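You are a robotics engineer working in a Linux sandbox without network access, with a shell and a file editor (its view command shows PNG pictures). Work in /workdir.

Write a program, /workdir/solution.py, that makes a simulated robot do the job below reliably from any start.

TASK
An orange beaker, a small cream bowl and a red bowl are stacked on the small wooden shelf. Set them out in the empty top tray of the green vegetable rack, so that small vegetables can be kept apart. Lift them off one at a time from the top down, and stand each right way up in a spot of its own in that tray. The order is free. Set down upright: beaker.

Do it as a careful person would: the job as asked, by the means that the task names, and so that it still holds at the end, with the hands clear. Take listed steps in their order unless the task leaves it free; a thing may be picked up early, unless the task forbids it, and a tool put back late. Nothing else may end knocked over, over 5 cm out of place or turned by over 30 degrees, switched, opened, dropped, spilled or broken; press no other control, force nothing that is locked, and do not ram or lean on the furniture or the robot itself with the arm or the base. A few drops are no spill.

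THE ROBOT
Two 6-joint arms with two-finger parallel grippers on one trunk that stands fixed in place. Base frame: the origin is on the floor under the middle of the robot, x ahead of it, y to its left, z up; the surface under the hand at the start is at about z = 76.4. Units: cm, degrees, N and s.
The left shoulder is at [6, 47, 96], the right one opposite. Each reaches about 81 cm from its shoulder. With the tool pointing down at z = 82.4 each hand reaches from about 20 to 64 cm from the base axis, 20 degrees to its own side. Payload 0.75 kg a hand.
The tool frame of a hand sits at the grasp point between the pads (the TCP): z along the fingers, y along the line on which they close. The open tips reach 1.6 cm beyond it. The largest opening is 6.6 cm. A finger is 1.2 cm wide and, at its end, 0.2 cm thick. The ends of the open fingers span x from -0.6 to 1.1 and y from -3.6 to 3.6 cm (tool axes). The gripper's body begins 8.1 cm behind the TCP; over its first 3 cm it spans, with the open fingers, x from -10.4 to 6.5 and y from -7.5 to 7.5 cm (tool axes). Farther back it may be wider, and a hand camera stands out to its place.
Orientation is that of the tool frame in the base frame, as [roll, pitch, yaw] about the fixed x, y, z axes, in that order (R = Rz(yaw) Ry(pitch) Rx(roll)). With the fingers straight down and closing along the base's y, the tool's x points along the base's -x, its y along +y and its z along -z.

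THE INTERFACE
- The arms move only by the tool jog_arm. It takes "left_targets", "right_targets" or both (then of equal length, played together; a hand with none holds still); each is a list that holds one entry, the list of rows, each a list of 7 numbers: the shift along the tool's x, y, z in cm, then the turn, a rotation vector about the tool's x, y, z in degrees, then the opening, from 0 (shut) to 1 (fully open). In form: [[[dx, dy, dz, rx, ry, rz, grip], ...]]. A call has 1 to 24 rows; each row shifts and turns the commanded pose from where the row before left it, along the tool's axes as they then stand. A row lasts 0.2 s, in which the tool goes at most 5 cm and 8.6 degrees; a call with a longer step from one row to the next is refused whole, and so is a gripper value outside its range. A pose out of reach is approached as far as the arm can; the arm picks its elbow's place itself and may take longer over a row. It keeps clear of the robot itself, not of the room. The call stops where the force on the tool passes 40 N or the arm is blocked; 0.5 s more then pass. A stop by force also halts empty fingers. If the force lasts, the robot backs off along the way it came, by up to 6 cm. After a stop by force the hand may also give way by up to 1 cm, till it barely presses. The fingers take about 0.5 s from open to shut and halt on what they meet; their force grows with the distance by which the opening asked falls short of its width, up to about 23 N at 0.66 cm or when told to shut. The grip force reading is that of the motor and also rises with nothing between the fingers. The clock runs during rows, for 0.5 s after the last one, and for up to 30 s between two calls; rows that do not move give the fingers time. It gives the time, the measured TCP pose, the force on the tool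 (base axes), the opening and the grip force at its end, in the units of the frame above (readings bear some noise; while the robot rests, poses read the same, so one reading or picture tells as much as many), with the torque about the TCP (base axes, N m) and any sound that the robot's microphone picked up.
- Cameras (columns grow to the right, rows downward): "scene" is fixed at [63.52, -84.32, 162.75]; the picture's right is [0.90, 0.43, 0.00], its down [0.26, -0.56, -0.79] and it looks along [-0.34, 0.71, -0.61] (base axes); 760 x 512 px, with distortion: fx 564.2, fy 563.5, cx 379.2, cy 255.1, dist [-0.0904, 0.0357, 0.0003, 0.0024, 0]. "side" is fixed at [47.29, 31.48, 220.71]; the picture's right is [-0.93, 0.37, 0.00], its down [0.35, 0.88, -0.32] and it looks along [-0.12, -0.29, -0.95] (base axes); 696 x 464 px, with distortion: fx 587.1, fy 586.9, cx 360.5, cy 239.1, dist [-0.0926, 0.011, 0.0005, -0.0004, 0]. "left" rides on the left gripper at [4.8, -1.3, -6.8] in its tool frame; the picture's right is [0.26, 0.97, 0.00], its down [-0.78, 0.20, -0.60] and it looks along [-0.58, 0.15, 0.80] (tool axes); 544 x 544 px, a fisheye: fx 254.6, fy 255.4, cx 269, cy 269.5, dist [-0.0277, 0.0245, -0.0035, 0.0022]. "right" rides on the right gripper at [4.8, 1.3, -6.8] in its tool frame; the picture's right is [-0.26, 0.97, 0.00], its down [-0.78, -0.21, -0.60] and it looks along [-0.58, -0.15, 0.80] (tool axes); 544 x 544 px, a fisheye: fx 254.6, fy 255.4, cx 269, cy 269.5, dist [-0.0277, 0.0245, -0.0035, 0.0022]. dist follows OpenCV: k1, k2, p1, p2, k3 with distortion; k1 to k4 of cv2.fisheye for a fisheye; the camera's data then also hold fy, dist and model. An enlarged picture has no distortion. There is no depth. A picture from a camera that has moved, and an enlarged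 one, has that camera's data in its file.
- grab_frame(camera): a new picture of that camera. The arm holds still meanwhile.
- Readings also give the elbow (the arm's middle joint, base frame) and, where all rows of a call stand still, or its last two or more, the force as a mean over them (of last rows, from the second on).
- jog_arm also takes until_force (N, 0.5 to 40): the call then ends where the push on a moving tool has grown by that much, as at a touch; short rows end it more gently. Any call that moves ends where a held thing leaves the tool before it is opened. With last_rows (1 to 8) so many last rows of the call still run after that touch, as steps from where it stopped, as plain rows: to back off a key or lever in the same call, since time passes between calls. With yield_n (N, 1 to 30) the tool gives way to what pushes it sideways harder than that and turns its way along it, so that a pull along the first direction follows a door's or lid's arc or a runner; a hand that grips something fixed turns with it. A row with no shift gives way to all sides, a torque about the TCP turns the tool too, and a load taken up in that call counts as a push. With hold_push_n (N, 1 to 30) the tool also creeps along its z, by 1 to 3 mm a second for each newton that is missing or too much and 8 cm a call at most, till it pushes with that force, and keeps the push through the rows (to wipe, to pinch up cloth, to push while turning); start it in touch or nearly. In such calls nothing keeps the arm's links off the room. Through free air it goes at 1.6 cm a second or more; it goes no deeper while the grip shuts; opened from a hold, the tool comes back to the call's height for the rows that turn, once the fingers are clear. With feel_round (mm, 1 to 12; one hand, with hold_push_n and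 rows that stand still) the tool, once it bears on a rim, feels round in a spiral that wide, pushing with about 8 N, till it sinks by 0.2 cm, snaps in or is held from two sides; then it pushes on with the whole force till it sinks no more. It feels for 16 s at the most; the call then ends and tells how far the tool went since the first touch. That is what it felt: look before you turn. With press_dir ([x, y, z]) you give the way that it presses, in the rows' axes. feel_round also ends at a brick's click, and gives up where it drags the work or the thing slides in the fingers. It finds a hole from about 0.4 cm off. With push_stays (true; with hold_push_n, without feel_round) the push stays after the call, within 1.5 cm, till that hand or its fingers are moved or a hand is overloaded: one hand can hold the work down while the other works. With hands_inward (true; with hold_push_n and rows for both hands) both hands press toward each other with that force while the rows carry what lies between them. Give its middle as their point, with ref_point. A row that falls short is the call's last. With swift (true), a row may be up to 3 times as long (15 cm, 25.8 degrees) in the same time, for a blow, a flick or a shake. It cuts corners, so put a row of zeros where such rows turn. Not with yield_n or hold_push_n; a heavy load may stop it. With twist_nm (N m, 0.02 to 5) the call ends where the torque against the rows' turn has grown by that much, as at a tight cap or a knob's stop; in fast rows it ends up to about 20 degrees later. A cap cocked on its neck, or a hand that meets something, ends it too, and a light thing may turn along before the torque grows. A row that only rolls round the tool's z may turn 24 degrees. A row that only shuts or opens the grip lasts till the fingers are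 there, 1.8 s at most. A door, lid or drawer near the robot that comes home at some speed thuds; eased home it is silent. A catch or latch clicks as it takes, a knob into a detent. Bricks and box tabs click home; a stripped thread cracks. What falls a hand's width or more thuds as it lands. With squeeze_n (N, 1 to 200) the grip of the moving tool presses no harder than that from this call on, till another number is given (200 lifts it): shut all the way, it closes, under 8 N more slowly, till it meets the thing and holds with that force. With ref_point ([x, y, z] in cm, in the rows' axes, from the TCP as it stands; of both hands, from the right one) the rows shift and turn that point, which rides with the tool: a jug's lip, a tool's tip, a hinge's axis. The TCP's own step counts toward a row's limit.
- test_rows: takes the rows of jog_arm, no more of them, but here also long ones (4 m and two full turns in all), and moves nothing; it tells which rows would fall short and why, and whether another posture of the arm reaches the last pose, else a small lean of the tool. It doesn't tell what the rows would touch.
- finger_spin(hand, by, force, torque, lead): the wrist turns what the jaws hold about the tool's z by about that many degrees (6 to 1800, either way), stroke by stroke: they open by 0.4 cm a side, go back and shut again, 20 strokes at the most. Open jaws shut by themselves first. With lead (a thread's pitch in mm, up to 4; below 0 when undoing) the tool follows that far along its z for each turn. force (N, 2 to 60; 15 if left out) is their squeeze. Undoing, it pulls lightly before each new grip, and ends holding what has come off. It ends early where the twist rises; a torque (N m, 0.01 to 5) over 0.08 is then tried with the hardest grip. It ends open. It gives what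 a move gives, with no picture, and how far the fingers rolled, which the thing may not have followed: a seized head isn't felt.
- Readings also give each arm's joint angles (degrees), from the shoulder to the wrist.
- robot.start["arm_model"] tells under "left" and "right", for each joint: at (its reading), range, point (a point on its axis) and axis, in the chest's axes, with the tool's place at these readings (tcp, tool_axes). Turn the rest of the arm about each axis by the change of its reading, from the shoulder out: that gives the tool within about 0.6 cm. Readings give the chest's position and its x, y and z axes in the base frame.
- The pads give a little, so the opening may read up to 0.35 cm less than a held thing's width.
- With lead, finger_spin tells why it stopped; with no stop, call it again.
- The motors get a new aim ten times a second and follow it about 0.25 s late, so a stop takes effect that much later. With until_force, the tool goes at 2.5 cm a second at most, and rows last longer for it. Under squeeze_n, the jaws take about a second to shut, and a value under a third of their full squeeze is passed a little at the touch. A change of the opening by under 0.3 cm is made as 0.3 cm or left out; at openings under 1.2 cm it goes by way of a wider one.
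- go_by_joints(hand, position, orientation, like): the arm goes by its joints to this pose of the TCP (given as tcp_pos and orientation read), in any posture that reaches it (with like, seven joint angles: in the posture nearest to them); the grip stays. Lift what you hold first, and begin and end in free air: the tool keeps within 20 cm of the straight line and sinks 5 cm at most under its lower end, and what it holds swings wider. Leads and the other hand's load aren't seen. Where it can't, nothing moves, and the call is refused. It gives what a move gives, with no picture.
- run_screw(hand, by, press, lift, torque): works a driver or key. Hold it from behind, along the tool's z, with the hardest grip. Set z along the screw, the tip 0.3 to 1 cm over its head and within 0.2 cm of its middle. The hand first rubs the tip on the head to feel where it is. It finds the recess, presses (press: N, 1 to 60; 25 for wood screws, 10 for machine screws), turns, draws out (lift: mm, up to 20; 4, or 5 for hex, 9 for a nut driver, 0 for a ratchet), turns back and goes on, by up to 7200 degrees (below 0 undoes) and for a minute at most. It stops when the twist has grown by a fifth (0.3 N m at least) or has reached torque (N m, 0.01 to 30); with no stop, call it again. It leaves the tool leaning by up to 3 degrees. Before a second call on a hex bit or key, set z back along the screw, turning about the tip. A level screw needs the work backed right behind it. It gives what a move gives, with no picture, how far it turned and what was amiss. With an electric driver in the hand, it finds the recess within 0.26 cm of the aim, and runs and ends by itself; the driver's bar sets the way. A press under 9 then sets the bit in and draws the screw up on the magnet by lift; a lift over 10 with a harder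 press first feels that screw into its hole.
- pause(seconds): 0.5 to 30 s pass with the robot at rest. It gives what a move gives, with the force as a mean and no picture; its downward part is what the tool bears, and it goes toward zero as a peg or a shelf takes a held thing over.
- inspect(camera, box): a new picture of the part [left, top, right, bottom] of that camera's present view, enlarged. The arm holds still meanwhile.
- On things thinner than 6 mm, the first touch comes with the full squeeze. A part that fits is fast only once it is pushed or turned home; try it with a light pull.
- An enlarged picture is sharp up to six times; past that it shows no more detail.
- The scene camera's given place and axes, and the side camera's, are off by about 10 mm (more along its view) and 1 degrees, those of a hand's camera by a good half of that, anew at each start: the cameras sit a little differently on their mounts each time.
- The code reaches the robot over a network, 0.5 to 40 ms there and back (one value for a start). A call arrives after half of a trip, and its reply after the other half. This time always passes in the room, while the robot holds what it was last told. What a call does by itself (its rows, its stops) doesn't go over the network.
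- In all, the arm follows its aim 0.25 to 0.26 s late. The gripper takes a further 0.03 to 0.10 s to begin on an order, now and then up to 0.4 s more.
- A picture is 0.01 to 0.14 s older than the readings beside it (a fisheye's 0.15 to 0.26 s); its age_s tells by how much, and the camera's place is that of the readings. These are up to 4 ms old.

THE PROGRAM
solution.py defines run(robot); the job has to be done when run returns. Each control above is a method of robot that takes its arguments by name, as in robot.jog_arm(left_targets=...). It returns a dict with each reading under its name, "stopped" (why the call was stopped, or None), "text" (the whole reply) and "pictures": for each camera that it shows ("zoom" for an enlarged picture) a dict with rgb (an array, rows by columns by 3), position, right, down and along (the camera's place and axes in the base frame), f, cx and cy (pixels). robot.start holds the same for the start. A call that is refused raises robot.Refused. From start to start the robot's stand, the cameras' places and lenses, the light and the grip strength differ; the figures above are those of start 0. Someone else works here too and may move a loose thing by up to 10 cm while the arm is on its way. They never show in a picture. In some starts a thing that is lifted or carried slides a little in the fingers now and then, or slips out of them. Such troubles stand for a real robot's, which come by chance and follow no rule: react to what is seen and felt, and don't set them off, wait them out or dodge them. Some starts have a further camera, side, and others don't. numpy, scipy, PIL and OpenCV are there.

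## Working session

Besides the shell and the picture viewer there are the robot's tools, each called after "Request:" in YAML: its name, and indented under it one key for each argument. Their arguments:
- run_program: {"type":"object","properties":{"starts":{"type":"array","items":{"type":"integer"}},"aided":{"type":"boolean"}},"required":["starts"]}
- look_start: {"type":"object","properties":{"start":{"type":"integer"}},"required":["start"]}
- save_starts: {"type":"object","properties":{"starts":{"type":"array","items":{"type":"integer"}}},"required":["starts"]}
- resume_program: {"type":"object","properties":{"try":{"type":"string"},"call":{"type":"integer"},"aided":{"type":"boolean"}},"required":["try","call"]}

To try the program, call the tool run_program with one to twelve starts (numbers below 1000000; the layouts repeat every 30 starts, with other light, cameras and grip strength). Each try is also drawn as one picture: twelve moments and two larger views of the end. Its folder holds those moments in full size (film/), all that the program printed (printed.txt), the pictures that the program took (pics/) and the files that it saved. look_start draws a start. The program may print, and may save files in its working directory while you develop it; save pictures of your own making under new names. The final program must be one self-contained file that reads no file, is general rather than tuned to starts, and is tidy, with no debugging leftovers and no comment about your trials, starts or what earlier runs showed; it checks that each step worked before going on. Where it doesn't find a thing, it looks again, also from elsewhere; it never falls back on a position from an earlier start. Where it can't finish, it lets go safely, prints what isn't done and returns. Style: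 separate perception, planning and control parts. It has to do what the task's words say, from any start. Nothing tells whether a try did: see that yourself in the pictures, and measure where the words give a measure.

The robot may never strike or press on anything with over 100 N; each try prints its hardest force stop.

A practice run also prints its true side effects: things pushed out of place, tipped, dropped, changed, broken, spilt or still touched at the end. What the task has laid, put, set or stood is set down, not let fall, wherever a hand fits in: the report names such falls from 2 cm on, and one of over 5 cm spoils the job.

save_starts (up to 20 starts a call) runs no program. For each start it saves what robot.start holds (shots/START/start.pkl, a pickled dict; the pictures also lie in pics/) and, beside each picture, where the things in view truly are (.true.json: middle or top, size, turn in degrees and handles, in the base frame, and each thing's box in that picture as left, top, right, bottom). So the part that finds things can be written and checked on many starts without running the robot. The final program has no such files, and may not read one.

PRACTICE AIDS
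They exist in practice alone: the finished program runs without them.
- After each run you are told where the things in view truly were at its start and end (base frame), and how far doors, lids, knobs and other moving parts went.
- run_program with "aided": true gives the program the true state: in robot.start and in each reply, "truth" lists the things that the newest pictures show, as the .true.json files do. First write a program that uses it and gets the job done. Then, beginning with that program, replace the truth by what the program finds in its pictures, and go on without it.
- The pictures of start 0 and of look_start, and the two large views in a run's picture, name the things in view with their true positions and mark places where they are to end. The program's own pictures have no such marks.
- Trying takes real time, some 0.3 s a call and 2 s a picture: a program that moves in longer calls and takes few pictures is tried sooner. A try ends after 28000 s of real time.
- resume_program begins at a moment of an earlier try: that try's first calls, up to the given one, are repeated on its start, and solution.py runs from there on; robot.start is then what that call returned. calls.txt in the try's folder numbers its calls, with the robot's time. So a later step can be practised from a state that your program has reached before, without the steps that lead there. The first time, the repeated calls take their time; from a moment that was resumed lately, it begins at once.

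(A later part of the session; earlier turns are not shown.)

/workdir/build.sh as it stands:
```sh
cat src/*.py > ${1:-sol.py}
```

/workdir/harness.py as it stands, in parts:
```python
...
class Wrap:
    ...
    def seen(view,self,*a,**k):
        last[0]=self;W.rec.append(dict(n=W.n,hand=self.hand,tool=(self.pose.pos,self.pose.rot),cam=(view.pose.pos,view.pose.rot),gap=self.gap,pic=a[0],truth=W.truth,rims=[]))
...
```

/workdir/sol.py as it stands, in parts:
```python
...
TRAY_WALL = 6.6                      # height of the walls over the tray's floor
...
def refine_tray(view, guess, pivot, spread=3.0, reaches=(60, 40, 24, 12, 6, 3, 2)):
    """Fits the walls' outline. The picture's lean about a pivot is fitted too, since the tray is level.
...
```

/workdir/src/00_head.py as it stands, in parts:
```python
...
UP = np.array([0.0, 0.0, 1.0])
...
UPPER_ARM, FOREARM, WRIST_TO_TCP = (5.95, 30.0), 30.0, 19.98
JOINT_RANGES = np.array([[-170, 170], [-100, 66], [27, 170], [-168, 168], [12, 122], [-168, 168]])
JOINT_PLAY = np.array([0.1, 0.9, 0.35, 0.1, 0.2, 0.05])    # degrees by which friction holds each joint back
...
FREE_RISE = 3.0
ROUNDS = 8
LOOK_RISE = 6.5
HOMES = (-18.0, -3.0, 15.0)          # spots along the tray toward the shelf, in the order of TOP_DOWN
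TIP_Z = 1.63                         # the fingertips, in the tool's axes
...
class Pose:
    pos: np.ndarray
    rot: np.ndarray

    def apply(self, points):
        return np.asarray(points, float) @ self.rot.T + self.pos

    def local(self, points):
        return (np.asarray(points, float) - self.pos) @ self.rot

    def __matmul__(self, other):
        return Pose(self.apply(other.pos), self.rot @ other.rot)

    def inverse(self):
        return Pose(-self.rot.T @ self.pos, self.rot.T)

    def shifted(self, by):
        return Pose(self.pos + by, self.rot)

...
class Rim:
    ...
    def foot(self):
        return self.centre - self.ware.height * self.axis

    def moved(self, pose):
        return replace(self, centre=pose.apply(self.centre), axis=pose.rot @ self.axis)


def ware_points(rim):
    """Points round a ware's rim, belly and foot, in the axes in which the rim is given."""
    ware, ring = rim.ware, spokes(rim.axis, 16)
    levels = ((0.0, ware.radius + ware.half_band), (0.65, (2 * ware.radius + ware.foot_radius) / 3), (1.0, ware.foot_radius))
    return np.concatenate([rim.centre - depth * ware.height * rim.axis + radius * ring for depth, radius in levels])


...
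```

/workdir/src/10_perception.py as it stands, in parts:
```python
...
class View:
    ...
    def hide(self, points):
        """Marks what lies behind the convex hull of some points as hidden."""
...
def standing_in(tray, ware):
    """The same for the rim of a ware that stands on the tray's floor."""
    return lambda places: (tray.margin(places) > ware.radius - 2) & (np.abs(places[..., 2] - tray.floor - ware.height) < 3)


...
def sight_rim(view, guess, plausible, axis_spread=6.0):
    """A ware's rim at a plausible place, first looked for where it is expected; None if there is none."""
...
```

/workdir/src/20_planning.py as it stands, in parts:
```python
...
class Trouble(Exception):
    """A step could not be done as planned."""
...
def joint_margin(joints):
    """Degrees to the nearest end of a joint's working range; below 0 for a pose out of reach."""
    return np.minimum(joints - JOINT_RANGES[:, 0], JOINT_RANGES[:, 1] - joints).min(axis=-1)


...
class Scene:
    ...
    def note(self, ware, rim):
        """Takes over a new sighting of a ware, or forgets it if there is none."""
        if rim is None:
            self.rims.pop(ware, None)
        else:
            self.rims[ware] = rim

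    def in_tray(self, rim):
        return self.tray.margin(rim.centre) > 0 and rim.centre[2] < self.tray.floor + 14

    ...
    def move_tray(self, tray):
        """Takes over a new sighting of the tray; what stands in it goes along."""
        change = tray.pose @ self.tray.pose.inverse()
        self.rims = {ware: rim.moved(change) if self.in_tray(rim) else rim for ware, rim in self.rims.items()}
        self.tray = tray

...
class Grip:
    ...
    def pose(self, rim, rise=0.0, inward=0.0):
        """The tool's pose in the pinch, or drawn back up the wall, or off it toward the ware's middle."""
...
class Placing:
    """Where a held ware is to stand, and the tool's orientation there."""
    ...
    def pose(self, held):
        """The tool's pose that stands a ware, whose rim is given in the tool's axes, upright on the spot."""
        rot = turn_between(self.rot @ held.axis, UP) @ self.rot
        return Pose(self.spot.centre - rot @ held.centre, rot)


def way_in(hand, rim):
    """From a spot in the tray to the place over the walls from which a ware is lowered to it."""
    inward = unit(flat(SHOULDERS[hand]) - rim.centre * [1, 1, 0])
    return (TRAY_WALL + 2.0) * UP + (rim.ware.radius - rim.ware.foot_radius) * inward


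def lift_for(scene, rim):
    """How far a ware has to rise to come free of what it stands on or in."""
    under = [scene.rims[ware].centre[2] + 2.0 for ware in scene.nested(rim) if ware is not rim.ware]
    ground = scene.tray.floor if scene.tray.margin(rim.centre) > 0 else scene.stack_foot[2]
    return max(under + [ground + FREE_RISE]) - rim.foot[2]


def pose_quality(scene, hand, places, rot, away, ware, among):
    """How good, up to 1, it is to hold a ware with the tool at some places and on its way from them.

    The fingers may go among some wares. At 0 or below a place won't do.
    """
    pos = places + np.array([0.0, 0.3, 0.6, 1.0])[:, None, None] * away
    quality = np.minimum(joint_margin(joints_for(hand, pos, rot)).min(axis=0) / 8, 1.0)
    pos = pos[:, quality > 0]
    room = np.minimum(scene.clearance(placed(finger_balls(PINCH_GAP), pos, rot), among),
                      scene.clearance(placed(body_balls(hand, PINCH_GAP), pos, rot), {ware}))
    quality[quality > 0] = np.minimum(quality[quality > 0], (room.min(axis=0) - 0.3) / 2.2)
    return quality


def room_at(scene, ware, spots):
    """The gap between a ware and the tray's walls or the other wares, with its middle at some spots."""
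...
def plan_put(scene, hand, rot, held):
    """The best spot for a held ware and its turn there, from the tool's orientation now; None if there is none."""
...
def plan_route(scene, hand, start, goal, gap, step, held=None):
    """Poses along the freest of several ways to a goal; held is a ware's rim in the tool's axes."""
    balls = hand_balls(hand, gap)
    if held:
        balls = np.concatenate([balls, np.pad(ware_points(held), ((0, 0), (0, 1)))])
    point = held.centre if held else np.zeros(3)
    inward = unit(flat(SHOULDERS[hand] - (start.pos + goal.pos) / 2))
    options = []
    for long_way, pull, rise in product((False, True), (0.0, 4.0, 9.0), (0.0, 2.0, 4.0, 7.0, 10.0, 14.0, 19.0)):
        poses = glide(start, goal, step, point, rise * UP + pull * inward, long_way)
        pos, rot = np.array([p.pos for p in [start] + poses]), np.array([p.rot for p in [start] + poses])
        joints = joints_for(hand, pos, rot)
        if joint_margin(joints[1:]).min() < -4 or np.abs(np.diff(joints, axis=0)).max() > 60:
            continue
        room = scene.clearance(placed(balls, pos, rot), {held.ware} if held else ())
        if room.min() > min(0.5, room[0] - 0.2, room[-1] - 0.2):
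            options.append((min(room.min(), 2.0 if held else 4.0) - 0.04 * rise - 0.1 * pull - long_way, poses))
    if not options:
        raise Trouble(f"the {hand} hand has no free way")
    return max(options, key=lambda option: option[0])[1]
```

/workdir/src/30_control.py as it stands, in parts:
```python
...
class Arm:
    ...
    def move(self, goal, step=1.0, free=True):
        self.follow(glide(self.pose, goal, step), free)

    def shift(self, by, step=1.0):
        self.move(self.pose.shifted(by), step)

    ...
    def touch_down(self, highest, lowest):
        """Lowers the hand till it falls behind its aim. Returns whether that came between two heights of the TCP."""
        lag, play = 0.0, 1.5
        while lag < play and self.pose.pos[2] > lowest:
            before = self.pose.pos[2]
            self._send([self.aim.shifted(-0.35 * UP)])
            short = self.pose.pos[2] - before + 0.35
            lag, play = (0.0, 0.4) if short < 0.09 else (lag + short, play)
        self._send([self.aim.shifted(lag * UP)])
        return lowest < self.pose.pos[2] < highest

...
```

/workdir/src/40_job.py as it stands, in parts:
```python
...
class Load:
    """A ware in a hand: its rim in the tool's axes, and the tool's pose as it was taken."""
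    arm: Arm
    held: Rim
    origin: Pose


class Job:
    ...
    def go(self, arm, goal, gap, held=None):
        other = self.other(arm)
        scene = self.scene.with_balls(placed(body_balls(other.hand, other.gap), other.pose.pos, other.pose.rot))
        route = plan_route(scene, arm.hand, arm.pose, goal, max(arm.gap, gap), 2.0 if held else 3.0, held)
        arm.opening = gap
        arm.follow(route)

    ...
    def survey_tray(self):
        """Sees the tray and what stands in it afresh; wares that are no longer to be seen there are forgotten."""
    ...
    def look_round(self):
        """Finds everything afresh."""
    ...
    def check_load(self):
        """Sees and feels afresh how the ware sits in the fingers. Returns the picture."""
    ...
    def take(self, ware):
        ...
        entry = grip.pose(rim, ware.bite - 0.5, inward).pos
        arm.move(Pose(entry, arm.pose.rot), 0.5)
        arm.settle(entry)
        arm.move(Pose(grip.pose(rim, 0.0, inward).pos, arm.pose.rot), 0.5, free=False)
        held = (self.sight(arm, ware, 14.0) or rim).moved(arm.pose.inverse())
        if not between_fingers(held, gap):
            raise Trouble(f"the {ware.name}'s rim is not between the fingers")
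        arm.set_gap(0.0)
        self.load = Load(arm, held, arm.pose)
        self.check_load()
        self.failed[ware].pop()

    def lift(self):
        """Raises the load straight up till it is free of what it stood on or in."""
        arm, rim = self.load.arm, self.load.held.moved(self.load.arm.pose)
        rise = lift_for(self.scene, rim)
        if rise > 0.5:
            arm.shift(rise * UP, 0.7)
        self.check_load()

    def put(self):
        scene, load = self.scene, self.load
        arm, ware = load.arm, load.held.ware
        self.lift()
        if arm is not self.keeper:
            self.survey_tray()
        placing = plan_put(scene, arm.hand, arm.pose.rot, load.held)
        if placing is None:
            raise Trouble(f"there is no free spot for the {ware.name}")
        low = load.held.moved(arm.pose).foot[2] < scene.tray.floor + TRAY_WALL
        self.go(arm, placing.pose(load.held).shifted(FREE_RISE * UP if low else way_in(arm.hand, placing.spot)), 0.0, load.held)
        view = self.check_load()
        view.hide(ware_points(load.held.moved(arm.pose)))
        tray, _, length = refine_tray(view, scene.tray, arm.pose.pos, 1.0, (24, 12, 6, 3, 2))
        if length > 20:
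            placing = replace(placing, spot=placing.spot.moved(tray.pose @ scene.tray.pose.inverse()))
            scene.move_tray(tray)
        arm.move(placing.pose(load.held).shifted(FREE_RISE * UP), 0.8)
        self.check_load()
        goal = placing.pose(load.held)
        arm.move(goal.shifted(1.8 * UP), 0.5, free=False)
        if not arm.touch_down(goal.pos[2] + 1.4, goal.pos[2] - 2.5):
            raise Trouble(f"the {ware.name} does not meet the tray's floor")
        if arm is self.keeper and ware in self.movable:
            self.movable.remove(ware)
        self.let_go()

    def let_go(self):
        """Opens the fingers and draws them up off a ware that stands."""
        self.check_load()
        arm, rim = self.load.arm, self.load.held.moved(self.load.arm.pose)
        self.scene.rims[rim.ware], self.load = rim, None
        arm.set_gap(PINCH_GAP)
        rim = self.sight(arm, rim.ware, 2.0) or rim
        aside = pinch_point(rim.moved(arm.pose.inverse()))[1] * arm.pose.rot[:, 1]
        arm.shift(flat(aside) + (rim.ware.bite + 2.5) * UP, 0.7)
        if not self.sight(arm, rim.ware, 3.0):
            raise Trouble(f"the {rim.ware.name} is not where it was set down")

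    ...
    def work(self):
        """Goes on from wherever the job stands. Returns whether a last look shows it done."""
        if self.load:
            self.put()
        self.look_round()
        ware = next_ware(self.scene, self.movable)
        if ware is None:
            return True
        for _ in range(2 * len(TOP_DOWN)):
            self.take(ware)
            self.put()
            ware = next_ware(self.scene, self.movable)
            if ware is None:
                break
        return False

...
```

View /workdir/v/a.png

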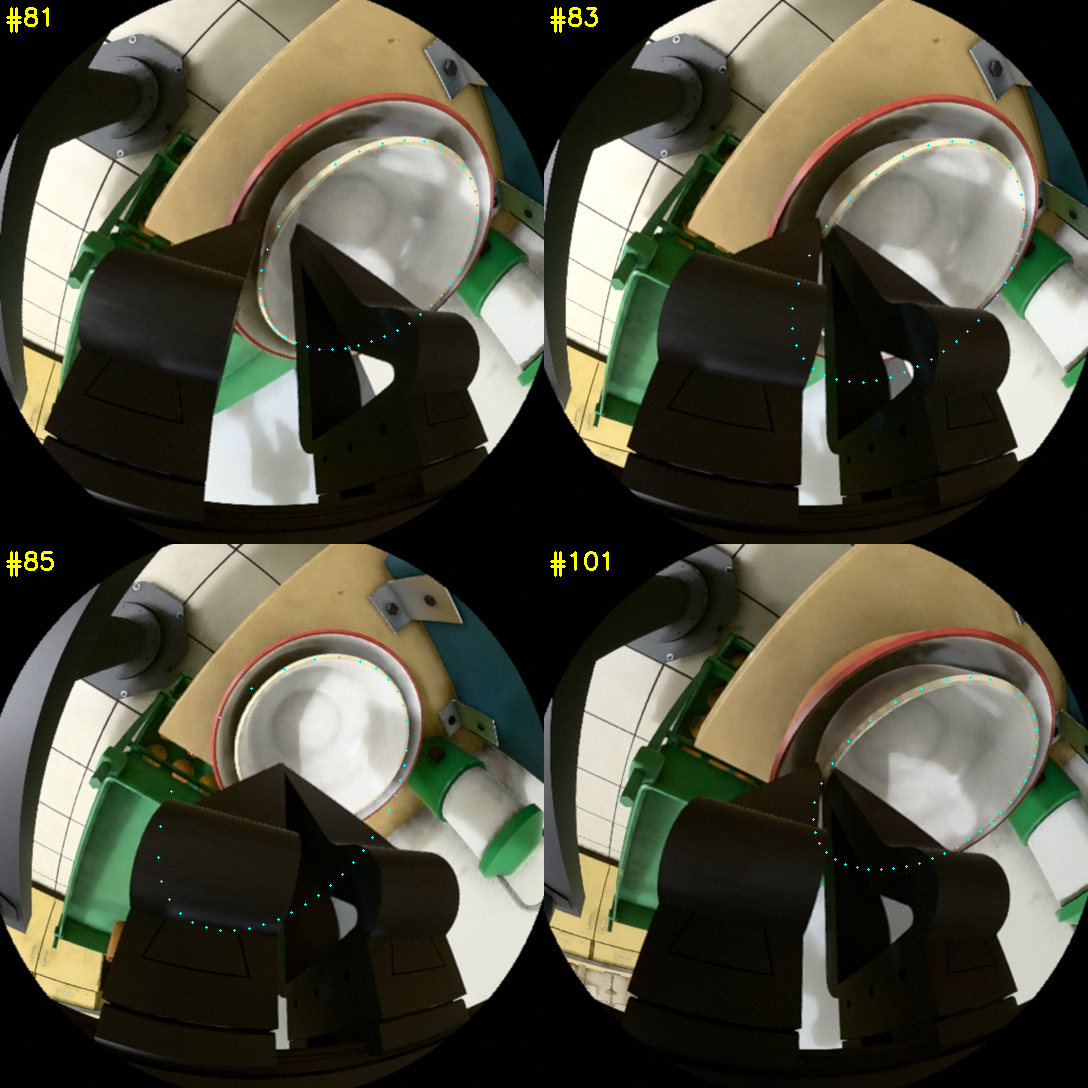

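```bash
cd /workdir && cp -r src src_bak1 && python3 - <<'E'
import re
def sub(f,a,b):
    s=open(f).read();assert s.count(a)==1,(f,a,s.count(a));open(f,'w').write(s.replace(a,b))
sub('src/00_head.py','[27, 170]','[30, 170]')
sub('src/00_head.py','HOMES = (-18.0, -3.0, 15.0) ','HOMES = (-19.0, -4.5, 15.0) ')
sub('src/00_head.py','ROUNDS = 8','ROUNDS = 12')
sub('src/20_planning.py','.min(axis=0) / 8, 1.0)','.min(axis=0) / 10, 1.0)')
sub('src/20_planning.py','joint_margin(joints[1:]).min() < -4','joint_margin(joints[1:]).min() < -7')
sub('src/30_control.py','while lag < play and self.pose.pos[2] > lowest:','while self.pose.pos[2] > lowest and lag < (play if self.pose.pos[2] < highest else 2.0):')
s=open('src/40_job.py').read()
a=s.index('    def lift(self):');b=s.index('    def let_go(self):')
s=s[:a]+'''    def lift(self):
        """Raises the load straight up till it is free of what it stood on or in."""
        arm = self.load.arm
        for _ in range(3):
            rise = lift_for(self.scene, self.load.held.moved(arm.pose))
            if rise < 0.8:
                break
            arm.shift(rise * UP, 0.7)
            self.check_load()

    def check_spot(self, placing):
        """With the load over its spot, sees the tray and the neighbours from there. Returns the placing as so seen."""
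        scene, arm, ware = self.scene, self.load.arm, self.load.held.ware
        view = self.check_load()
        view.hide(ware_points(self.load.held.moved(arm.pose)))
        tray, _, length = refine_tray(view, scene.tray, arm.pose.pos, 1.0, (24, 12, 6, 3, 2))
        if length > 20:
            placing = replace(placing, spot=placing.spot.moved(tray.pose @ scene.tray.pose.inverse()))
            scene.move_tray(tray)
        for other, known in list(scene.rims.items()):
            if other is not ware and scene.in_tray(known):
                scene.note(other, sight_rim(view, known, standing_in(scene.tray, other)) or known)
        if room_at(scene, ware, placing.spot.centre) < 0:
            raise Trouble(f"the spot for the {ware.name} is no longer free")
        return placing

    def put(self):
        """Carries the load to a free spot in the tray and sets it down."""
        scene, load = self.scene, self.load
        arm, ware = load.arm, load.held.ware
        self.lift()
        if arm is not self.keeper:
            self.survey_tray()
        placing = plan_put(scene, arm.hand, arm.pose.rot, load.held)
        if placing is None:
            raise Trouble(f"there is no free spot for the {ware.name}")
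        self.go(arm, placing.pose(load.held).shifted(way_in(arm.hand, placing.spot)), 0.0, load.held)
        self.set_down(self.check_spot(placing))
        if arm is self.keeper and ware in self.movable:
            self.movable.remove(ware)

    def put_back(self):
        """Returns the load to where it was taken."""
        load = self.load
        self.lift()
        rise = lift_for(self.scene, load.origin.spot)
        self.go(load.arm, load.origin.pose(load.held).shifted(rise * UP), 0.0, load.held)
        self.check_load()
        self.set_down(load.origin)

    def set_down(self, placing):
        """Lowers the load from above its spot till it stands, and lets go."""
        load, arm = self.load, self.load.arm
        arm.move(placing.pose(load.held).shifted(FREE_RISE * UP), 0.8)
        self.check_load()
        goal = placing.pose(load.held)
        arm.move(goal.shifted(np.clip(arm.pose.pos[2] - goal.pos[2] - 0.8, 0.6, 1.8) * UP), 0.5, free=False)
        if not arm.touch_down(goal.pos[2] + 1.4, goal.pos[2] - 2.5):
            raise Trouble(f"the {load.held.ware.name} does not come to stand at the height of its spot")
        self.let_go()

'''+s[b:]
s=s.replace('''    """A ware in a hand: its rim in the tool's axes, and the tool's pose as it was taken."""
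    arm: Arm
    held: Rim
    origin: Pose
''','''    """A ware in a hand: its rim in the tool's axes, where it was taken, and how often putting it has failed."""
    arm: Arm
    held: Rim
    origin: Placing
    setbacks: int = 0
''')
s=s.replace("self.load = Load(arm, held, arm.pose)","self.load = Load(arm, held, Placing(replace(rim, axis=UP), arm.pose.rot))")
s=s.replace('''        if self.load:
            self.put()
        self.look_round()''','''        if self.load:
            self.check_load()
            self.load.setbacks += 1
            self.put() if self.load.setbacks < 3 else self.put_back()
        self.look_round()''')
open('src/40_job.py','w').write(s)
sub('src/20_planning.py','''    rot: np.ndarray
    score: float
''','''    rot: np.ndarray
    score: float = 0.0
''')
E
sh build.sh && cat t15.py | head -40
```

```text
import time
from sol import *
np.set_printoptions(precision=1,suppress=True,linewidth=160)
for h in HANDS: print(rest_pose(h).pos)
for y0 in (13,18,23):
    S=Scene(Tray(Pose(np.array([42,y0-44,76.4]),turn(np.pi/2*UP))));S.stack_foot=np.array([39,y0,86.5])
    S.rims={w:Rim(w,np.array([39,y0,z]),UP) for w,z in zip(TOP_DOWN,(97.9,92.8,92.6))}
    print(y0)
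    for k in range(8):
        w=next_ware(S,TOP_DOWN)
        if w is None: break
        t=time.time();r=S.rims[w];g=plan_grip(S,r,[]);h=g.hand
        P=g.pose(r);held=r.moved(P.inverse());T=plan_put(S,h,P.rot,held);Q=T.pose(held)
        print('  ',w.name,g,T.spot.centre,round(T.score,2),joints_for(h,P.pos,P.rot),joints_for(h,Q.pos,Q.rot),round(time.time()-t,1))
        t=time.time();path=plan_route(S,h,P.shifted(lift_for(S,r)*UP),Q.shifted(2.5*UP if S.in_tray(r) else way_in(h,T.spot)),0.2,2.0,held)
        print('      route',len(path),'foot z',np.array([held.moved(p).foot[2] for p in path[::3]]),round(time.time()-t,1))
        S.rims[w]=T.spot
        plan_route(S,h,Q.shifted(4.5*UP),rest_pose(h) if h=='left' else survey_pose(S.tray),6.6,3.0)
```

```bash
cd /workdir && python3 - <<'E'
s=open('src/40_job.py').read()
s=s.replace('''        self.go(arm, placing.pose(load.held).shifted(way_in(arm.hand, placing.spot)), 0.0, load.held)
''','''        inside = load.held.moved(arm.pose).foot[2] < scene.tray.floor + TRAY_WALL
        above = FREE_RISE * UP if inside else way_in(arm.hand, placing.spot)
        self.go(arm, placing.pose(load.held).shifted(above), 0.0, load.held)
''')
open('src/40_job.py','w').write(s)
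E
sh build.sh && python3 t15.py | grep -v route
```

```text
[ 17.2  25.9 115.5]
[ 17.2 -25.9 115.5]
13
   beaker Grip(hand='left', azimuth=150, lean=20) [ 36.  -11.5  86.4] 0.55 [-56.5  20.7  80.7  19.7  84.7  59.9] [-62.9  52.2  47.7   8.6  61.3 143.6] 1.5
   beaker Grip(hand='right', azimuth=180, lean=0) [ 42.  -50.5  86.4] 0.98 [ 55.1  24.4  95.4  -3.9  58.  -33. ] [ -5.6   4.8 125.6   0.5  45.6 -96. ] 2.2
   cream bowl Grip(hand='right', azimuth=285, lean=-30) [ 42.  -35.5  82. ] 0.93 [  62.5   42.9   56.3  -18.    53.1 -122. ] [ 39.7  20.8 121.2 -36.9  56.3 -21.2] 1.4
   red bowl Grip(hand='right', azimuth=270, lean=-20) [ 42.  -16.   82.5] 0.99 [  62.4   44.8   50.4  -13.5   65.6 -111.9] [ 40.6  17.2 121.9 -27.2  22.1 -98.7] 0.9
18
   beaker Grip(hand='left', azimuth=225, lean=-10) [36.  -6.5 86.4] 0.65 [-47.9  11.1  92.6   4.8  66.6  -4.1] [-63.5  49.7  50.2  -1.   69.4  27.1] 0.9
   beaker Grip(hand='right', azimuth=180, lean=0) [ 42.  -45.5  86.4] 0.98 [ 58.5  31.5  83.1  -3.8  63.3 -29.9] [  3.6   4.6 125.8  -0.3  45.6 -86.2] 2.3
   cream bowl Grip(hand='left', azimuth=210, lean=0) [43.5 -9.5 82. ] 0.4 [-54.4  16.6  94.6  12.9  68.1   0.9] [-58.8  58.4  41.8   3.1  68.2  75.4] 1.0
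   cream bowl Grip(hand='right', azimuth=180, lean=0) [ 42.  -30.5  82. ] 1.0 [ 54.   33.8  88.9 -12.5  50.8 -28.6] [ 33.   11.2 128.5 -12.8  30.8 -46.5] 1.3
   red bowl Grip(hand='left', azimuth=210, lean=-10) [ 42.  -11.   82.5] 0.76 [-55.8  10.8 104.5  13.6  54.4  -1.7] [-63.5  58.1  42.1   2.4  64.3  41.8] 0.8
23
   beaker Grip(hand='left', azimuth=225, lean=0) [36.  -1.5 86.4] 0.66 [-42.9  11.   92.2   4.1  76.7   1.1] [-63.2  49.5  50.2   4.   79.6  11.1] 1.1
   beaker Grip(hand='right', azimuth=195, lean=0) [ 42.  -40.5  86.4] 0.98 [ 60.6  37.6  72.2  -3.1  67.4 -43.3] [ 10.3   5.4 124.8   0.5  45.9 -95. ] 2.4
   cream bowl Grip(hand='left', azimuth=210, lean=0) [42. -6. 82.] 0.69 [-50.    9.8 104.6  13.2  64.1   4.4] [-62.7  55.2  48.    9.5  68.9  39.5] 1.0
   cream bowl Grip(hand='right', azimuth=195, lean=0) [ 42.  -25.5  82. ] 1.0 [ 55.9  33.9  88.9 -10.5  48.6 -42.7] [ 36.4  13.4 125.1  -8.5  30.7 -61.7] 1.3
   red bowl Grip(hand='left', azimuth=210, lean=0) [43.5 -6.  82.5] 0.92 [-52.1   9.7 105.5  13.3  63.7   2.1] [-62.4  54.3  49.3   9.5  68.6  39.8] 0.8
```

Request:
run_program:
  starts: [14,15,16,17,18,19,20,21,22,23,24,25]
  aided: true

```text
start 14: the program ran to its end; ended at 242 s after 212 calls; force stops 0; side effects: none; picture: runs/014_start14/film.png
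truly, at the start (base frame, cm): beaker middle [39.0, 18.0, 92.9], turned -90.0 degrees; top vegetable tray top [42.0, -26.0, 76.4], turned -90.0 degrees; enamel bowl middle [39.0, 18.0, 90.0], turned -90.0 degrees; enamel bowl middle [39.0, 18.0, 89.5], turned -90.0 degrees; kitchen light switch middle [57.8, 15.0, 130.0], turned to 50.0 degrees (shut 0.0, open 50.0); meter key enter middle [53.6, 27.5, 125.4], slid to -0.0 (shut 0.0, open 0.3); meter key nine middle [53.6, 27.5, 129.1], slid to -0.0 (shut 0.0, open 0.3); orange lantern button middle [37.6, 41.0, 104.9], slid to -0.0 (shut 0.0, open 0.3); green lantern button middle [50.1, 25.5, 89.5], slid to -0.0 (shut 0.0, open 0.3); rechargeable lantern middle [42.0, 41.0, 111.8], turned -90.0 degrees; rechargeable lantern middle [54.5, 25.5, 96.4], turned -90.0 degrees; meter key six middle [53.6, 27.5, 132.8], slid to -0.0 (shut 0.0, open 0.3); meter key three middle [53.6, 27.5, 136.5], slid to -0.0 (shut 0.0, open 0.3); galley light switch middle [57.8, 15.0, 142.0], turned to 50.0 degrees (shut 0.0, open 50.0)
truly, at the end (base frame, cm): beaker middle [41.7, -45.9, 81.4], turned 177.0 degrees; top vegetable tray top [42.0, -26.0, 76.4], turned -90.0 degrees; enamel bowl middle [43.3, -30.1, 79.2], turned 173.0 degrees; enamel bowl middle [42.8, -12.2, 79.4], turned -132.0 degrees; orange lantern button middle [37.6, 41.0, 104.9], slid to -0.0 (shut 0.0, open 0.3); rechargeable lantern middle [42.0, 41.0, 111.8], turned -90.0 degrees; meter key enter middle [53.6, 27.5, 125.4], slid to -0.0 (shut 0.0, open 0.3); meter key nine middle [53.6, 27.5, 129.1], slid to -0.0 (shut 0.0, open 0.3); meter key six middle [53.6, 27.5, 132.8], slid to -0.0 (shut 0.0, open 0.3); meter key three middle [53.6, 27.5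, 136.5], slid to -0.0 (shut 0.0, open 0.3); green lantern button middle [50.1, 25.5, 89.5], slid to -0.0 (shut 0.0, open 0.3); rechargeable lantern middle [54.5, 25.5, 96.4], turned -90.0 degrees
truly, parts that move: kitchen light switch turns from 0 (shut) to 50 (open) degrees: 50 at the start, 50 to 50 on the way, 50 at the end; meter key enter slides from 0 (shut) to 3 (open) mm: -0 at the start, -0 to -0 on the way, -0 at the end; meter key nine slides from 0 (shut) to 3 (open) mm: -0 at the start, -0 to -0 on the way, -0 at the end; orange lantern button slides from 0 (shut) to 3 (open) mm: -0 at the start, -0 to -0 on the way, -0 at the end; green lantern button slides from 0 (shut) to 3 (open) mm: -0 at the start, -0 to -0 on the way, -0 at the end; meter key six slides from 0 (shut) to 3 (open) mm: -0 at the start, -0 to -0 on the way, -0 at the end; meter key three slides from 0 (shut) to 3 (open) mm: -0 at the start, -0 to -0 on the way, -0 at the end; galley light switch turns from 0 (shut) to 50 (open) degrees: 50 at the start, 50 to 50 on the way, 50 at the end
Trouble: stopped in row 8 (left hand): the held thing left the tool; the commanded pose is now the measured one
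Trouble: the beaker is not in the hand
Trouble: the beaker has been moved
Done.

start 15: the program ran to its end; ended at 173 s after 143 calls; force stops 0; side effects: none; picture: runs/014_start15/film.png
truly, at the start (base frame, cm): beaker middle [39.0, 13.0, 92.9], turned -90.0 degrees; top vegetable tray top [42.0, -31.0, 76.4], turned -90.0 degrees; enamel bowl middle [39.0, 13.0, 90.0], turned -90.0 degrees; enamel bowl middle [39.0, 13.0, 89.5], turned -90.0 degrees; orange lantern button middle [37.6, 36.0, 104.9], slid to -0.0 (shut 0.0, open 0.3); rechargeable lantern middle [42.0, 36.0, 111.8], turned -90.0 degrees; battery charge switch middle [31.8, 51.0, 93.0], turned to -0.0 degrees (shut 0.0, open 50.0); backup power switch middle [31.8, 57.0, 93.0], turned to -0.0 degrees (shut 0.0, open 50.0); meter key clear middle [53.6, 29.5, 125.4], slid to -0.0 (shut 0.0, open 0.3); meter key seven middle [53.6, 29.5, 129.1], slid to -0.0 (shut 0.0, open 0.3); meter key zero middle [53.6, 26.0, 125.4], slid to -0.0 (shut 0.0, open 0.3); geyser thermostat middle [53.9, 70.0, 108.5], turned to 70.0 degrees (shut 0.0, open 140.0); meter key four middle [53.6, 29.5, 132.8], slid to -0.0 (shut 0.0, open 0.3); meter key eight middle [53.6, 26.0, 129.1], slid to -0.0 (shut 0.0, open 0.3); meter key enter middle [53.6, 22.5, 125.4], slid to -0.0 (shut 0.0, open 0.3); meter key five middle [53.6, 26.0, 132.8], slid to -0.0 (shut 0.0, open 0.3)
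truly, at the end (base frame, cm): beaker middle [42.2, -50.8, 81.4], turned 178.0 degrees; top vegetable tray top [42.0, -31.0, 76.4], turned -90.0 degrees; enamel bowl middle [42.0, -35.3, 79.2], turned 168.0 degrees; enamel bowl middle [43.0, -15.2, 79.4], turned -127.0 degrees; orange lantern button middle [37.6, 36.0, 104.9], slid to -0.0 (shut 0.0, open 0.3); rechargeable lantern middle [42.0, 36.0, 111.8], turned -90.0 degrees; meter key zero middle [53.6, 26.0, 125.4], slid to -0.0 (shut 0.0, open 0.3); meter key clear middle [53.6, 29.5, 125.4], slid to -0.0 (shut 0.0, open 0.3); meter key enter middle [53.6, 22.5, 125.4], slid to -0.0 (shut 0.0, open 0.3); meter key eight middle [53.6, 26.0, 129.1], slid to -0.0 (shut 0.0, open 0.3); meter key seven middle [53.6, 29.5, 129.1], slid to -0.0 (shut 0.0, open 0.3); meter key nine middle [53.6, 22.5, 129.1], slid to -0.0 (shut 0.0, open 0.3); meter key five middle [53.6, 26.0, 132.8], slid to -0.0 (shut 0.0, open 0.3); meter key four middle [53.6, 29.5, 132.8], slid to -0.0 (shut 0.0, open 0.3); meter key six middle [53.6, 22.5, 132.8], slid to -0.0 (shut 0.0, open 0.3); meter key two middle [53.6, 26.0, 136.5], slid to -0.0 (shut 0.0, open 0.3)
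truly, parts that move: orange lantern button slides from 0 (shut) to 3 (open) mm: -0 at the start, -0 to -0 on the way, -0 at the end; battery charge switch turns from 0 (shut) to 50 (open) degrees: -0 at the start, -0 to -0 on the way, -0 at the end; backup power switch turns from 0 (shut) to 50 (open) degrees: -0 at the start, -0 to -0 on the way, -0 at the end; meter key clear slides from 0 (shut) to 3 (open) mm: -0 at the start, -0 to -0 on the way, -0 at the end; meter key seven slides from 0 (shut) to 3 (open) mm: -0 at the start, -0 to -0 on the way, -0 at the end; meter key zero slides from 0 (shut) to 3 (open) mm: -0 at the start, -0 to -0 on the way, -0 at the end; geyser thermostat turns from 0 (shut) to 140 (open) degrees: 70 at the start, 70 to 70 on the way, 70 at the end; meter key four slides from 0 (shut) to 3 (open) mm: -0 at the start, -0 to -0 on the way, -0 at the end
Done.

start 16: the program ran to its end; ended at 190 s after 168 calls; force stops 0; side effects: none; picture: runs/014_start16/film.png
truly, at the start (base frame, cm): beaker middle [39.0, 23.0, 92.9], turned -90.0 degrees; top vegetable tray top [42.0, -21.0, 76.4], turned -90.0 degrees; enamel bowl middle [39.0, 23.0, 90.0], turned -90.0 degrees; enamel bowl middle [39.0, 23.0, 89.5], turned -90.0 degrees; kitchen light switch middle [57.8, 20.0, 130.0], turned to 50.0 degrees (shut 0.0, open 50.0); meter key enter middle [53.6, 32.5, 125.4], slid to -0.0 (shut 0.0, open 0.3); meter key nine middle [53.6, 32.5, 129.1], slid to -0.0 (shut 0.0, open 0.3); orange lantern button middle [37.6, 46.0, 104.9], slid to -0.0 (shut 0.0, open 0.3); rechargeable lantern middle [42.0, 46.0, 111.8], turned -90.0 degrees; meter key zero middle [53.6, 36.0, 125.4], slid to -0.0 (shut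 0.0, open 0.3); green lantern button middle [50.1, 30.5, 89.5], slid to -0.0 (shut 0.0, open 0.3); rechargeable lantern middle [54.5, 30.5, 96.4], turned -90.0 degrees; meter key six middle [53.6, 32.5, 132.8], slid to -0.0 (shut 0.0, open 0.3); meter key eight middle [53.6, 36.0, 129.1], slid to -0.0 (shut 0.0, open 0.3); meter key clear middle [53.6, 39.5, 125.4], slid to -0.0 (shut 0.0, open 0.3); meter key three middle [53.6, 32.5, 136.5], slid to -0.0 (shut 0.0, open 0.3)
truly, at the end (base frame, cm): beaker middle [43.7, -40.4, 81.4], turned -131.0 degrees; top vegetable tray top [42.0, -21.0, 76.4], turned -90.0 degrees; enamel bowl middle [43.3, -25.1, 79.2], turned -132.0 degrees; enamel bowl middle [43.4, -6.4, 79.4], turned -134.0 degrees; orange lantern button middle [37.6, 46.0, 104.9], slid to -0.0 (shut 0.0, open 0.3); rechargeable lantern middle [42.0, 46.0, 111.8], turned -90.0 degrees; meter key enter middle [53.6, 32.5, 125.4], slid to -0.0 (shut 0.0, open 0.3); meter key zero middle [53.6, 36.0, 125.4], slid to -0.0 (shut 0.0, open 0.3); meter key nine middle [53.6, 32.5, 129.1], slid to -0.0 (shut 0.0, open 0.3); meter key clear middle [53.6, 39.5, 125.4], slid to -0.0 (shut 0.0, open 0.3); meter key eight middle [53.6, 36.0, 129.1], slid to -0.0 (shut 0.0, open 0.3); meter key six middle [53.6, 32.5, 132.8], slid to -0.0 (shut 0.0, open 0.3); meter key seven middle [53.6, 39.5, 129.1], slid to -0.0 (shut 0.0, open 0.3); meter key five middle [53.6, 36.0, 132.8], slid to -0.0 (shut 0.0, open 0.3); meter key four middle [53.6, 39.5, 132.8], slid to -0.0 (shut 0.0, open 0.3); meter key three middle [53.6, 32.5, 136.5], slid to -0.0 (shut 0.0, open 0.3)
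truly, parts that move: kitchen light switch turns from 0 (shut) to 50 (open) degrees: 50 at the start, 50 to 50 on the way, 50 at the end; meter key enter slides from 0 (shut) to 3 (open) mm: -0 at the start, -0 to -0 on the way, -0 at the end; meter key nine slides from 0 (shut) to 3 (open) mm: -0 at the start, -0 to -0 on the way, -0 at the end; orange lantern button slides from 0 (shut) to 3 (open) mm: -0 at the start, -0 to -0 on the way, -0 at the end; meter key zero slides from 0 (shut) to 3 (open) mm: -0 at the start, -0 to -0 on the way, -0 at the end; green lantern button slides from 0 (shut) to 3 (open) mm: -0 at the start, -0 to -0 on the way, -0 at the end; meter key six slides from 0 (shut) to 3 (open) mm: -0 at the start, -0 to -0 on the way, -0 at the end; meter key eight slides from 0 (shut) to 3 (open) mm: -0 at the start, -0 to -0 on the way, -0 at the end
Done.

start 17: the program ran to its end; ended at 203 s after 174 calls; force stops 0; side effects: none; picture: runs/014_start17/film.png
truly, at the start (base frame, cm): beaker middle [39.0, 18.0, 92.9], turned -90.0 degrees; top vegetable tray top [42.0, -26.0, 76.4], turned -90.0 degrees; enamel bowl middle [39.0, 18.0, 90.0], turned -90.0 degrees; enamel bowl middle [39.0, 18.0, 89.5], turned -90.0 degrees; kitchen light switch middle [57.8, 15.0, 130.0], turned to 50.0 degrees (shut 0.0, open 50.0); orange lantern button middle [37.6, 41.0, 104.9], slid to -0.0 (shut 0.0, open 0.3); rechargeable lantern middle [42.0, 41.0, 111.8], turned -90.0 degrees; green lantern button middle [50.1, 25.5, 89.5], slid to -0.0 (shut 0.0, open 0.3); rechargeable lantern middle [54.5, 25.5, 96.4], turned -90.0 degrees; galley light switch middle [57.8, 15.0, 142.0], turned to 50.0 degrees (shut 0.0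, open 50.0)
truly, at the end (base frame, cm): beaker middle [42.6, -45.8, 81.4], turned 168.0 degrees; top vegetable tray top [42.0, -26.0, 76.4], turned -90.0 degrees; enamel bowl middle [41.8, -31.7, 79.2], turned 176.0 degrees; enamel bowl middle [43.1, -12.3, 79.4], turned -132.0 degrees; rechargeable lantern middle [42.0, 41.0, 111.8], turned -90.0 degrees; rechargeable lantern middle [54.5, 25.5, 96.4], turned -90.0 degrees; kitchen light switch middle [57.8, 15.0, 130.0], turned to 50.0 degrees (shut 0.0, open 50.0)
truly, parts that move: kitchen light switch turns from 0 (shut) to 50 (open) degrees: 50 at the start, 50 to 50 on the way, 50 at the end; orange lantern button slides from 0 (shut) to 3 (open) mm: -0 at the start, -0 to -0 on the way, -0 at the end; green lantern button slides from 0 (shut) to 3 (open) mm: -0 at the start, -0 to -0 on the way, -0 at the end; galley light switch turns from 0 (shut) to 50 (open) degrees: 50 at the start, 50 to 50 on the way, 50 at the end; battery charge switch turns from 0 (shut) to 50 (open) degrees: -0 at the start, -0 to -0 on the way, -0 at the end; meter key enter slides from 0 (shut) to 3 (open) mm: -0 at the start, -0 to -0 on the way, -0 at the end; meter key zero slides from 0 (shut) to 3 (open) mm: -0 at the start, -0 to -0 on the way, -0 at the end; meter key clear slides from 0 (shut) to 3 (open) mm: -0 at the start, -0 to -0 on the way, -0 at the end
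Done.

start 18: the program ran to its end; ended at 303 s after 251 calls; force stops 0; side effects: bowl is still touched; picture: runs/014_start18/film.png
truly, at the start (base frame, cm): beaker middle [39.0, 13.0, 92.9], turned -90.0 degrees; top vegetable tray top [42.0, -31.0, 76.4], turned -90.0 degrees; enamel bowl middle [39.0, 13.0, 90.0], turned -90.0 degrees; enamel bowl middle [39.0, 13.0, 89.5], turned -90.0 degrees; orange lantern button middle [37.6, 36.0, 104.9], slid to -0.0 (shut 0.0, open 0.3); rechargeable lantern middle [42.0, 36.0, 111.8], turned -90.0 degrees; battery charge switch middle [31.8, 51.0, 93.0], turned to -0.0 degrees (shut 0.0, open 50.0); backup power switch middle [31.8, 57.0, 93.0], turned to -0.0 degrees (shut 0.0, open 50.0); meter key clear middle [53.6, 29.5, 125.4], slid to -0.0 (shut 0.0, open 0.3); meter key seven middle [53.6, 29.5, 129.1], slid to -0.0 (shut 0.0, open 0.3); meter key zero middle [53.6, 26.0, 125.4], slid to -0.0 (shut 0.0, open 0.3); meter key four middle [53.6, 29.5, 132.8], slid to -0.0 (shut 0.0, open 0.3); meter key eight middle [53.6, 26.0, 129.1], slid to -0.0 (shut 0.0, open 0.3); geyser thermostat middle [53.9, 70.0, 108.5], turned to 70.0 degrees (shut 0.0, open 140.0); meter key enter middle [53.6, 22.5, 125.4], slid to -0.0 (shut 0.0, open 0.3); meter key five middle [53.6, 26.0, 132.8], slid to -0.0 (shut 0.0, open 0.3)
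truly, at the end (base frame, cm): beaker middle [42.6, -51.4, 81.4], turned -153.0 degrees; top vegetable tray top [42.0, -31.0, 76.4], turned -90.0 degrees; enamel bowl middle [42.6, -35.2, 79.2], turned 170.0 degrees; enamel bowl middle [39.2, 12.0, 93.0], turned -99.0 degrees; green lantern button middle [50.1, 20.5, 89.5], slid to -0.0 (shut 0.0, open 0.3); rechargeable lantern middle [54.5, 20.5, 96.4], turned -90.0 degrees; orange lantern button middle [37.6, 36.0, 104.9], slid to -0.0 (shut 0.0, open 0.3); rechargeable lantern middle [42.0, 36.0, 111.8], turned -90.0 degrees; meter key enter middle [53.6, 22.5, 125.4], slid to -0.0 (shut 0.0, open 0.3); battery charge switch middle [31.8, 51.0, 93.0], turned to -0.0 degrees (shut 0.0, open 50.0); meter key zero middle [53.6, 26.0, 125.4], slid to -0.0 (shut 0.0, open 0.3); meter key clear middle [53.6, 29.5, 125.4], slid to -0.0 (shut 0.0, open 0.3); kitchen light switch middle [57.8, 10.0, 130.0], turned to 50.0 degrees (shut 0.0, open 50.0); meter key eight middle [53.6, 26.0, 129.1], slid to -0.0 (shut 0.0, open 0.3); meter key nine middle [53.6, 22.5, 129.1], slid to -0.0 (shut 0.0, open 0.3); meter key seven middle [53.6, 29.5, 129.1], slid to -0.0 (shut 0.0, open 0.3)
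truly, parts that move: orange lantern button slides from 0 (shut) to 3 (open) mm: -0 at the start, -0 to -0 on the way, -0 at the end; battery charge switch turns from 0 (shut) to 50 (open) degrees: -0 at the start, -0 to -0 on the way, -0 at the end; backup power switch turns from 0 (shut) to 50 (open) degrees: -0 at the start, -0 to -0 on the way, -0 at the end; meter key clear slides from 0 (shut) to 3 (open) mm: -0 at the start, -0 to -0 on the way, -0 at the end; meter key seven slides from 0 (shut) to 3 (open) mm: -0 at the start, -0 to -0 on the way, -0 at the end; meter key zero slides from 0 (shut) to 3 (open) mm: -0 at the start, -0 to -0 on the way, -0 at the end; meter key four slides from 0 (shut) to 3 (open) mm: -0 at the start, -0 to -0 on the way, -0 at the end; meter key eight slides from 0 (shut) to 3 (open) mm: -0 at the start, -0 to -0 on the way, -0 at the end
Trouble: the right hand has no free way
Trouble: the right hand has no free way
Trouble: the right hand has no free way
Trouble: the right hand has no free way
Trouble: the right hand has no free way
Trouble: the right hand has no free way
Trouble: the right hand has no free way
Trouble: the right hand has no free way
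Trouble: the right hand has no free way
Trouble: the right hand has no free way
Trouble: the right hand has no free way
Trouble: the right hand has no free way
Not done: red bowl not standing in the tray.

start 19: the program ran to its end; ended at 197 s after 175 calls; force stops 0; side effects: none; picture: runs/014_start19/film.png
truly, at the start (base frame, cm): beaker middle [39.0, 23.0, 92.9], turned -90.0 degrees; top vegetable tray top [42.0, -21.0, 76.4], turned -90.0 degrees; enamel bowl middle [39.0, 23.0, 90.0], turned -90.0 degrees; enamel bowl middle [39.0, 23.0, 89.5], turned -90.0 degrees; orange lantern button middle [37.6, 46.0, 104.9], slid to -0.0 (shut 0.0, open 0.3); meter key enter middle [53.6, 32.5, 125.4], slid to -0.0 (shut 0.0, open 0.3); rechargeable lantern middle [42.0, 46.0, 111.8], turned -90.0 degrees; kitchen light switch middle [57.8, 20.0, 130.0], turned to 50.0 degrees (shut 0.0, open 50.0); meter key nine middle [53.6, 32.5, 129.1], slid to -0.0 (shut 0.0, open 0.3); meter key zero middle [53.6, 36.0, 125.4], slid to -0.0 (shut 0.0, open 0.3); green lantern button middle [50.1, 30.5, 89.5], slid to -0.0 (shut 0.0, open 0.3); rechargeable lantern middle [54.5, 30.5, 96.4], turned -90.0 degrees; meter key six middle [53.6, 32.5, 132.8], slid to -0.0 (shut 0.0, open 0.3); meter key eight middle [53.6, 36.0, 129.1], slid to -0.0 (shut 0.0, open 0.3); meter key clear middle [53.6, 39.5, 125.4], slid to -0.0 (shut 0.0, open 0.3); meter key five middle [53.6, 36.0, 132.8], slid to -0.0 (shut 0.0, open 0.3)
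truly, at the end (base frame, cm): beaker middle [43.9, -40.1, 81.4], turned -136.0 degrees; top vegetable tray top [42.0, -21.0, 76.4], turned -90.0 degrees; enamel bowl middle [43.5, -25.5, 79.2], turned -133.0 degrees; enamel bowl middle [43.5, -6.6, 79.4], turned -133.0 degrees; orange lantern button middle [37.6, 46.0, 104.9], slid to -0.0 (shut 0.0, open 0.3); rechargeable lantern middle [42.0, 46.0, 111.8], turned -90.0 degrees; meter key enter middle [53.6, 32.5, 125.4], slid to -0.0 (shut 0.0, open 0.3); meter key zero middle [53.6, 36.0, 125.4], slid to -0.0 (shut 0.0, open 0.3); meter key nine middle [53.6, 32.5, 129.1], slid to -0.0 (shut 0.0, open 0.3); meter key clear middle [53.6, 39.5, 125.4], slid to -0.0 (shut 0.0, open 0.3); meter key eight middle [53.6, 36.0, 129.1], slid to -0.0 (shut 0.0, open 0.3); meter key six middle [53.6, 32.5, 132.8], slid to -0.0 (shut 0.0, open 0.3); meter key seven middle [53.6, 39.5, 129.1], slid to -0.0 (shut 0.0, open 0.3); meter key five middle [53.6, 36.0, 132.8], slid to -0.0 (shut 0.0, open 0.3); meter key four middle [53.6, 39.5, 132.8], slid to -0.0 (shut 0.0, open 0.3); meter key three middle [53.6, 32.5, 136.5], slid to -0.0 (shut 0.0, open 0.3)
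truly, parts that move: orange lantern button slides from 0 (shut) to 3 (open) mm: -0 at the start, -0 to -0 on the way, -0 at the end; meter key enter slides from 0 (shut) to 3 (open) mm: -0 at the start, -0 to -0 on the way, -0 at the end; kitchen light switch turns from 0 (shut) to 50 (open) degrees: 50 at the start, 50 to 50 on the way, 50 at the end; meter key nine slides from 0 (shut) to 3 (open) mm: -0 at the start, -0 to -0 on the way, -0 at the end; meter key zero slides from 0 (shut) to 3 (open) mm: -0 at the start, -0 to -0 on the way, -0 at the end; green lantern button slides from 0 (shut) to 3 (open) mm: -0 at the start, -0 to -0 on the way, -0 at the end; meter key six slides from 0 (shut) to 3 (open) mm: -0 at the start, -0 to -0 on the way, -0 at the end; meter key eight slides from 0 (shut) to 3 (open) mm: -0 at the start, -0 to -0 on the way, -0 at the end
Done.

start 20: the program ran to its end; ended at 200 s after 177 calls; force stops 0; side effects: none; picture: runs/014_start20/film.png
truly, at the start (base frame, cm): beaker middle [39.0, 18.0, 92.9], turned -90.0 degrees; top vegetable tray top [42.0, -26.0, 76.4], turned -90.0 degrees; enamel bowl middle [39.0, 18.0, 90.0], turned -90.0 degrees; enamel bowl middle [39.0, 18.0, 89.5], turned -90.0 degrees; kitchen light switch middle [57.8, 15.0, 130.0], turned to 50.0 degrees (shut 0.0, open 50.0); meter key enter middle [53.6, 27.5, 125.4], slid to -0.0 (shut 0.0, open 0.3); meter key nine middle [53.6, 27.5, 129.1], slid to -0.0 (shut 0.0, open 0.3); orange lantern button middle [37.6, 41.0, 104.9], slid to -0.0 (shut 0.0, open 0.3); green lantern button middle [50.1, 25.5, 89.5], slid to -0.0 (shut 0.0, open 0.3); rechargeable lantern middle [42.0, 41.0, 111.8], turned -90.0 degrees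; rechargeable lantern middle [54.5, 25.5, 96.4], turned -90.0 degrees; meter key six middle [53.6, 27.5, 132.8], slid to -0.0 (shut 0.0, open 0.3); meter key three middle [53.6, 27.5, 136.5], slid to -0.0 (shut 0.0, open 0.3); galley light switch middle [57.8, 15.0, 142.0], turned to 50.0 degrees (shut 0.0, open 50.0)
truly, at the end (base frame, cm): beaker middle [42.8, -46.5, 81.4], turned 163.0 degrees; top vegetable tray top [42.0, -26.0, 76.4], turned -90.0 degrees; enamel bowl middle [42.5, -31.7, 79.2], turned -146.0 degrees; enamel bowl middle [41.5, -11.9, 79.4], turned -133.0 degrees; orange lantern button middle [37.6, 41.0, 104.9], slid to -0.0 (shut 0.0, open 0.3); rechargeable lantern middle [42.0, 41.0, 111.8], turned -90.0 degrees; meter key enter middle [53.6, 27.5, 125.4], slid to -0.0 (shut 0.0, open 0.3); meter key nine middle [53.6, 27.5, 129.1], slid to -0.0 (shut 0.0, open 0.3); meter key six middle [53.6, 27.5, 132.8], slid to -0.0 (shut 0.0, open 0.3); meter key three middle [53.6, 27.5, 136.5], slid to -0.0 (shut 0.0, open 0.3); green lantern button middle [50.1, 25.5, 89.5], slid to -0.0 (shut 0.0, open 0.3); rechargeable lantern middle [54.5, 25.5, 96.4], turned -90.0 degrees; kitchen light switch middle [57.8, 15.0, 130.0], turned to 50.0 degrees (shut 0.0, open 50.0)
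truly, parts that move: kitchen light switch turns from 0 (shut) to 50 (open) degrees: 50 at the start, 50 to 50 on the way, 50 at the end; meter key enter slides from 0 (shut) to 3 (open) mm: -0 at the start, -0 to -0 on the way, -0 at the end; meter key nine slides from 0 (shut) to 3 (open) mm: -0 at the start, -0 to -0 on the way, -0 at the end; orange lantern button slides from 0 (shut) to 3 (open) mm: -0 at the start, -0 to -0 on the way, -0 at the end; green lantern button slides from 0 (shut) to 3 (open) mm: -0 at the start, -0 to -0 on the way, -0 at the end; meter key six slides from 0 (shut) to 3 (open) mm: -0 at the start, -0 to -0 on the way, -0 at the end; meter key three slides from 0 (shut) to 3 (open) mm: -0 at the start, -0 to -0 on the way, -0 at the end; galley light switch turns from 0 (shut) to 50 (open) degrees: 50 at the start, 50 to 50 on the way, 50 at the end
Done.

start 21: the program ran to its end; ended at 190 s after 170 calls; force stops 0; side effects: none; picture: runs/014_start21/film.png
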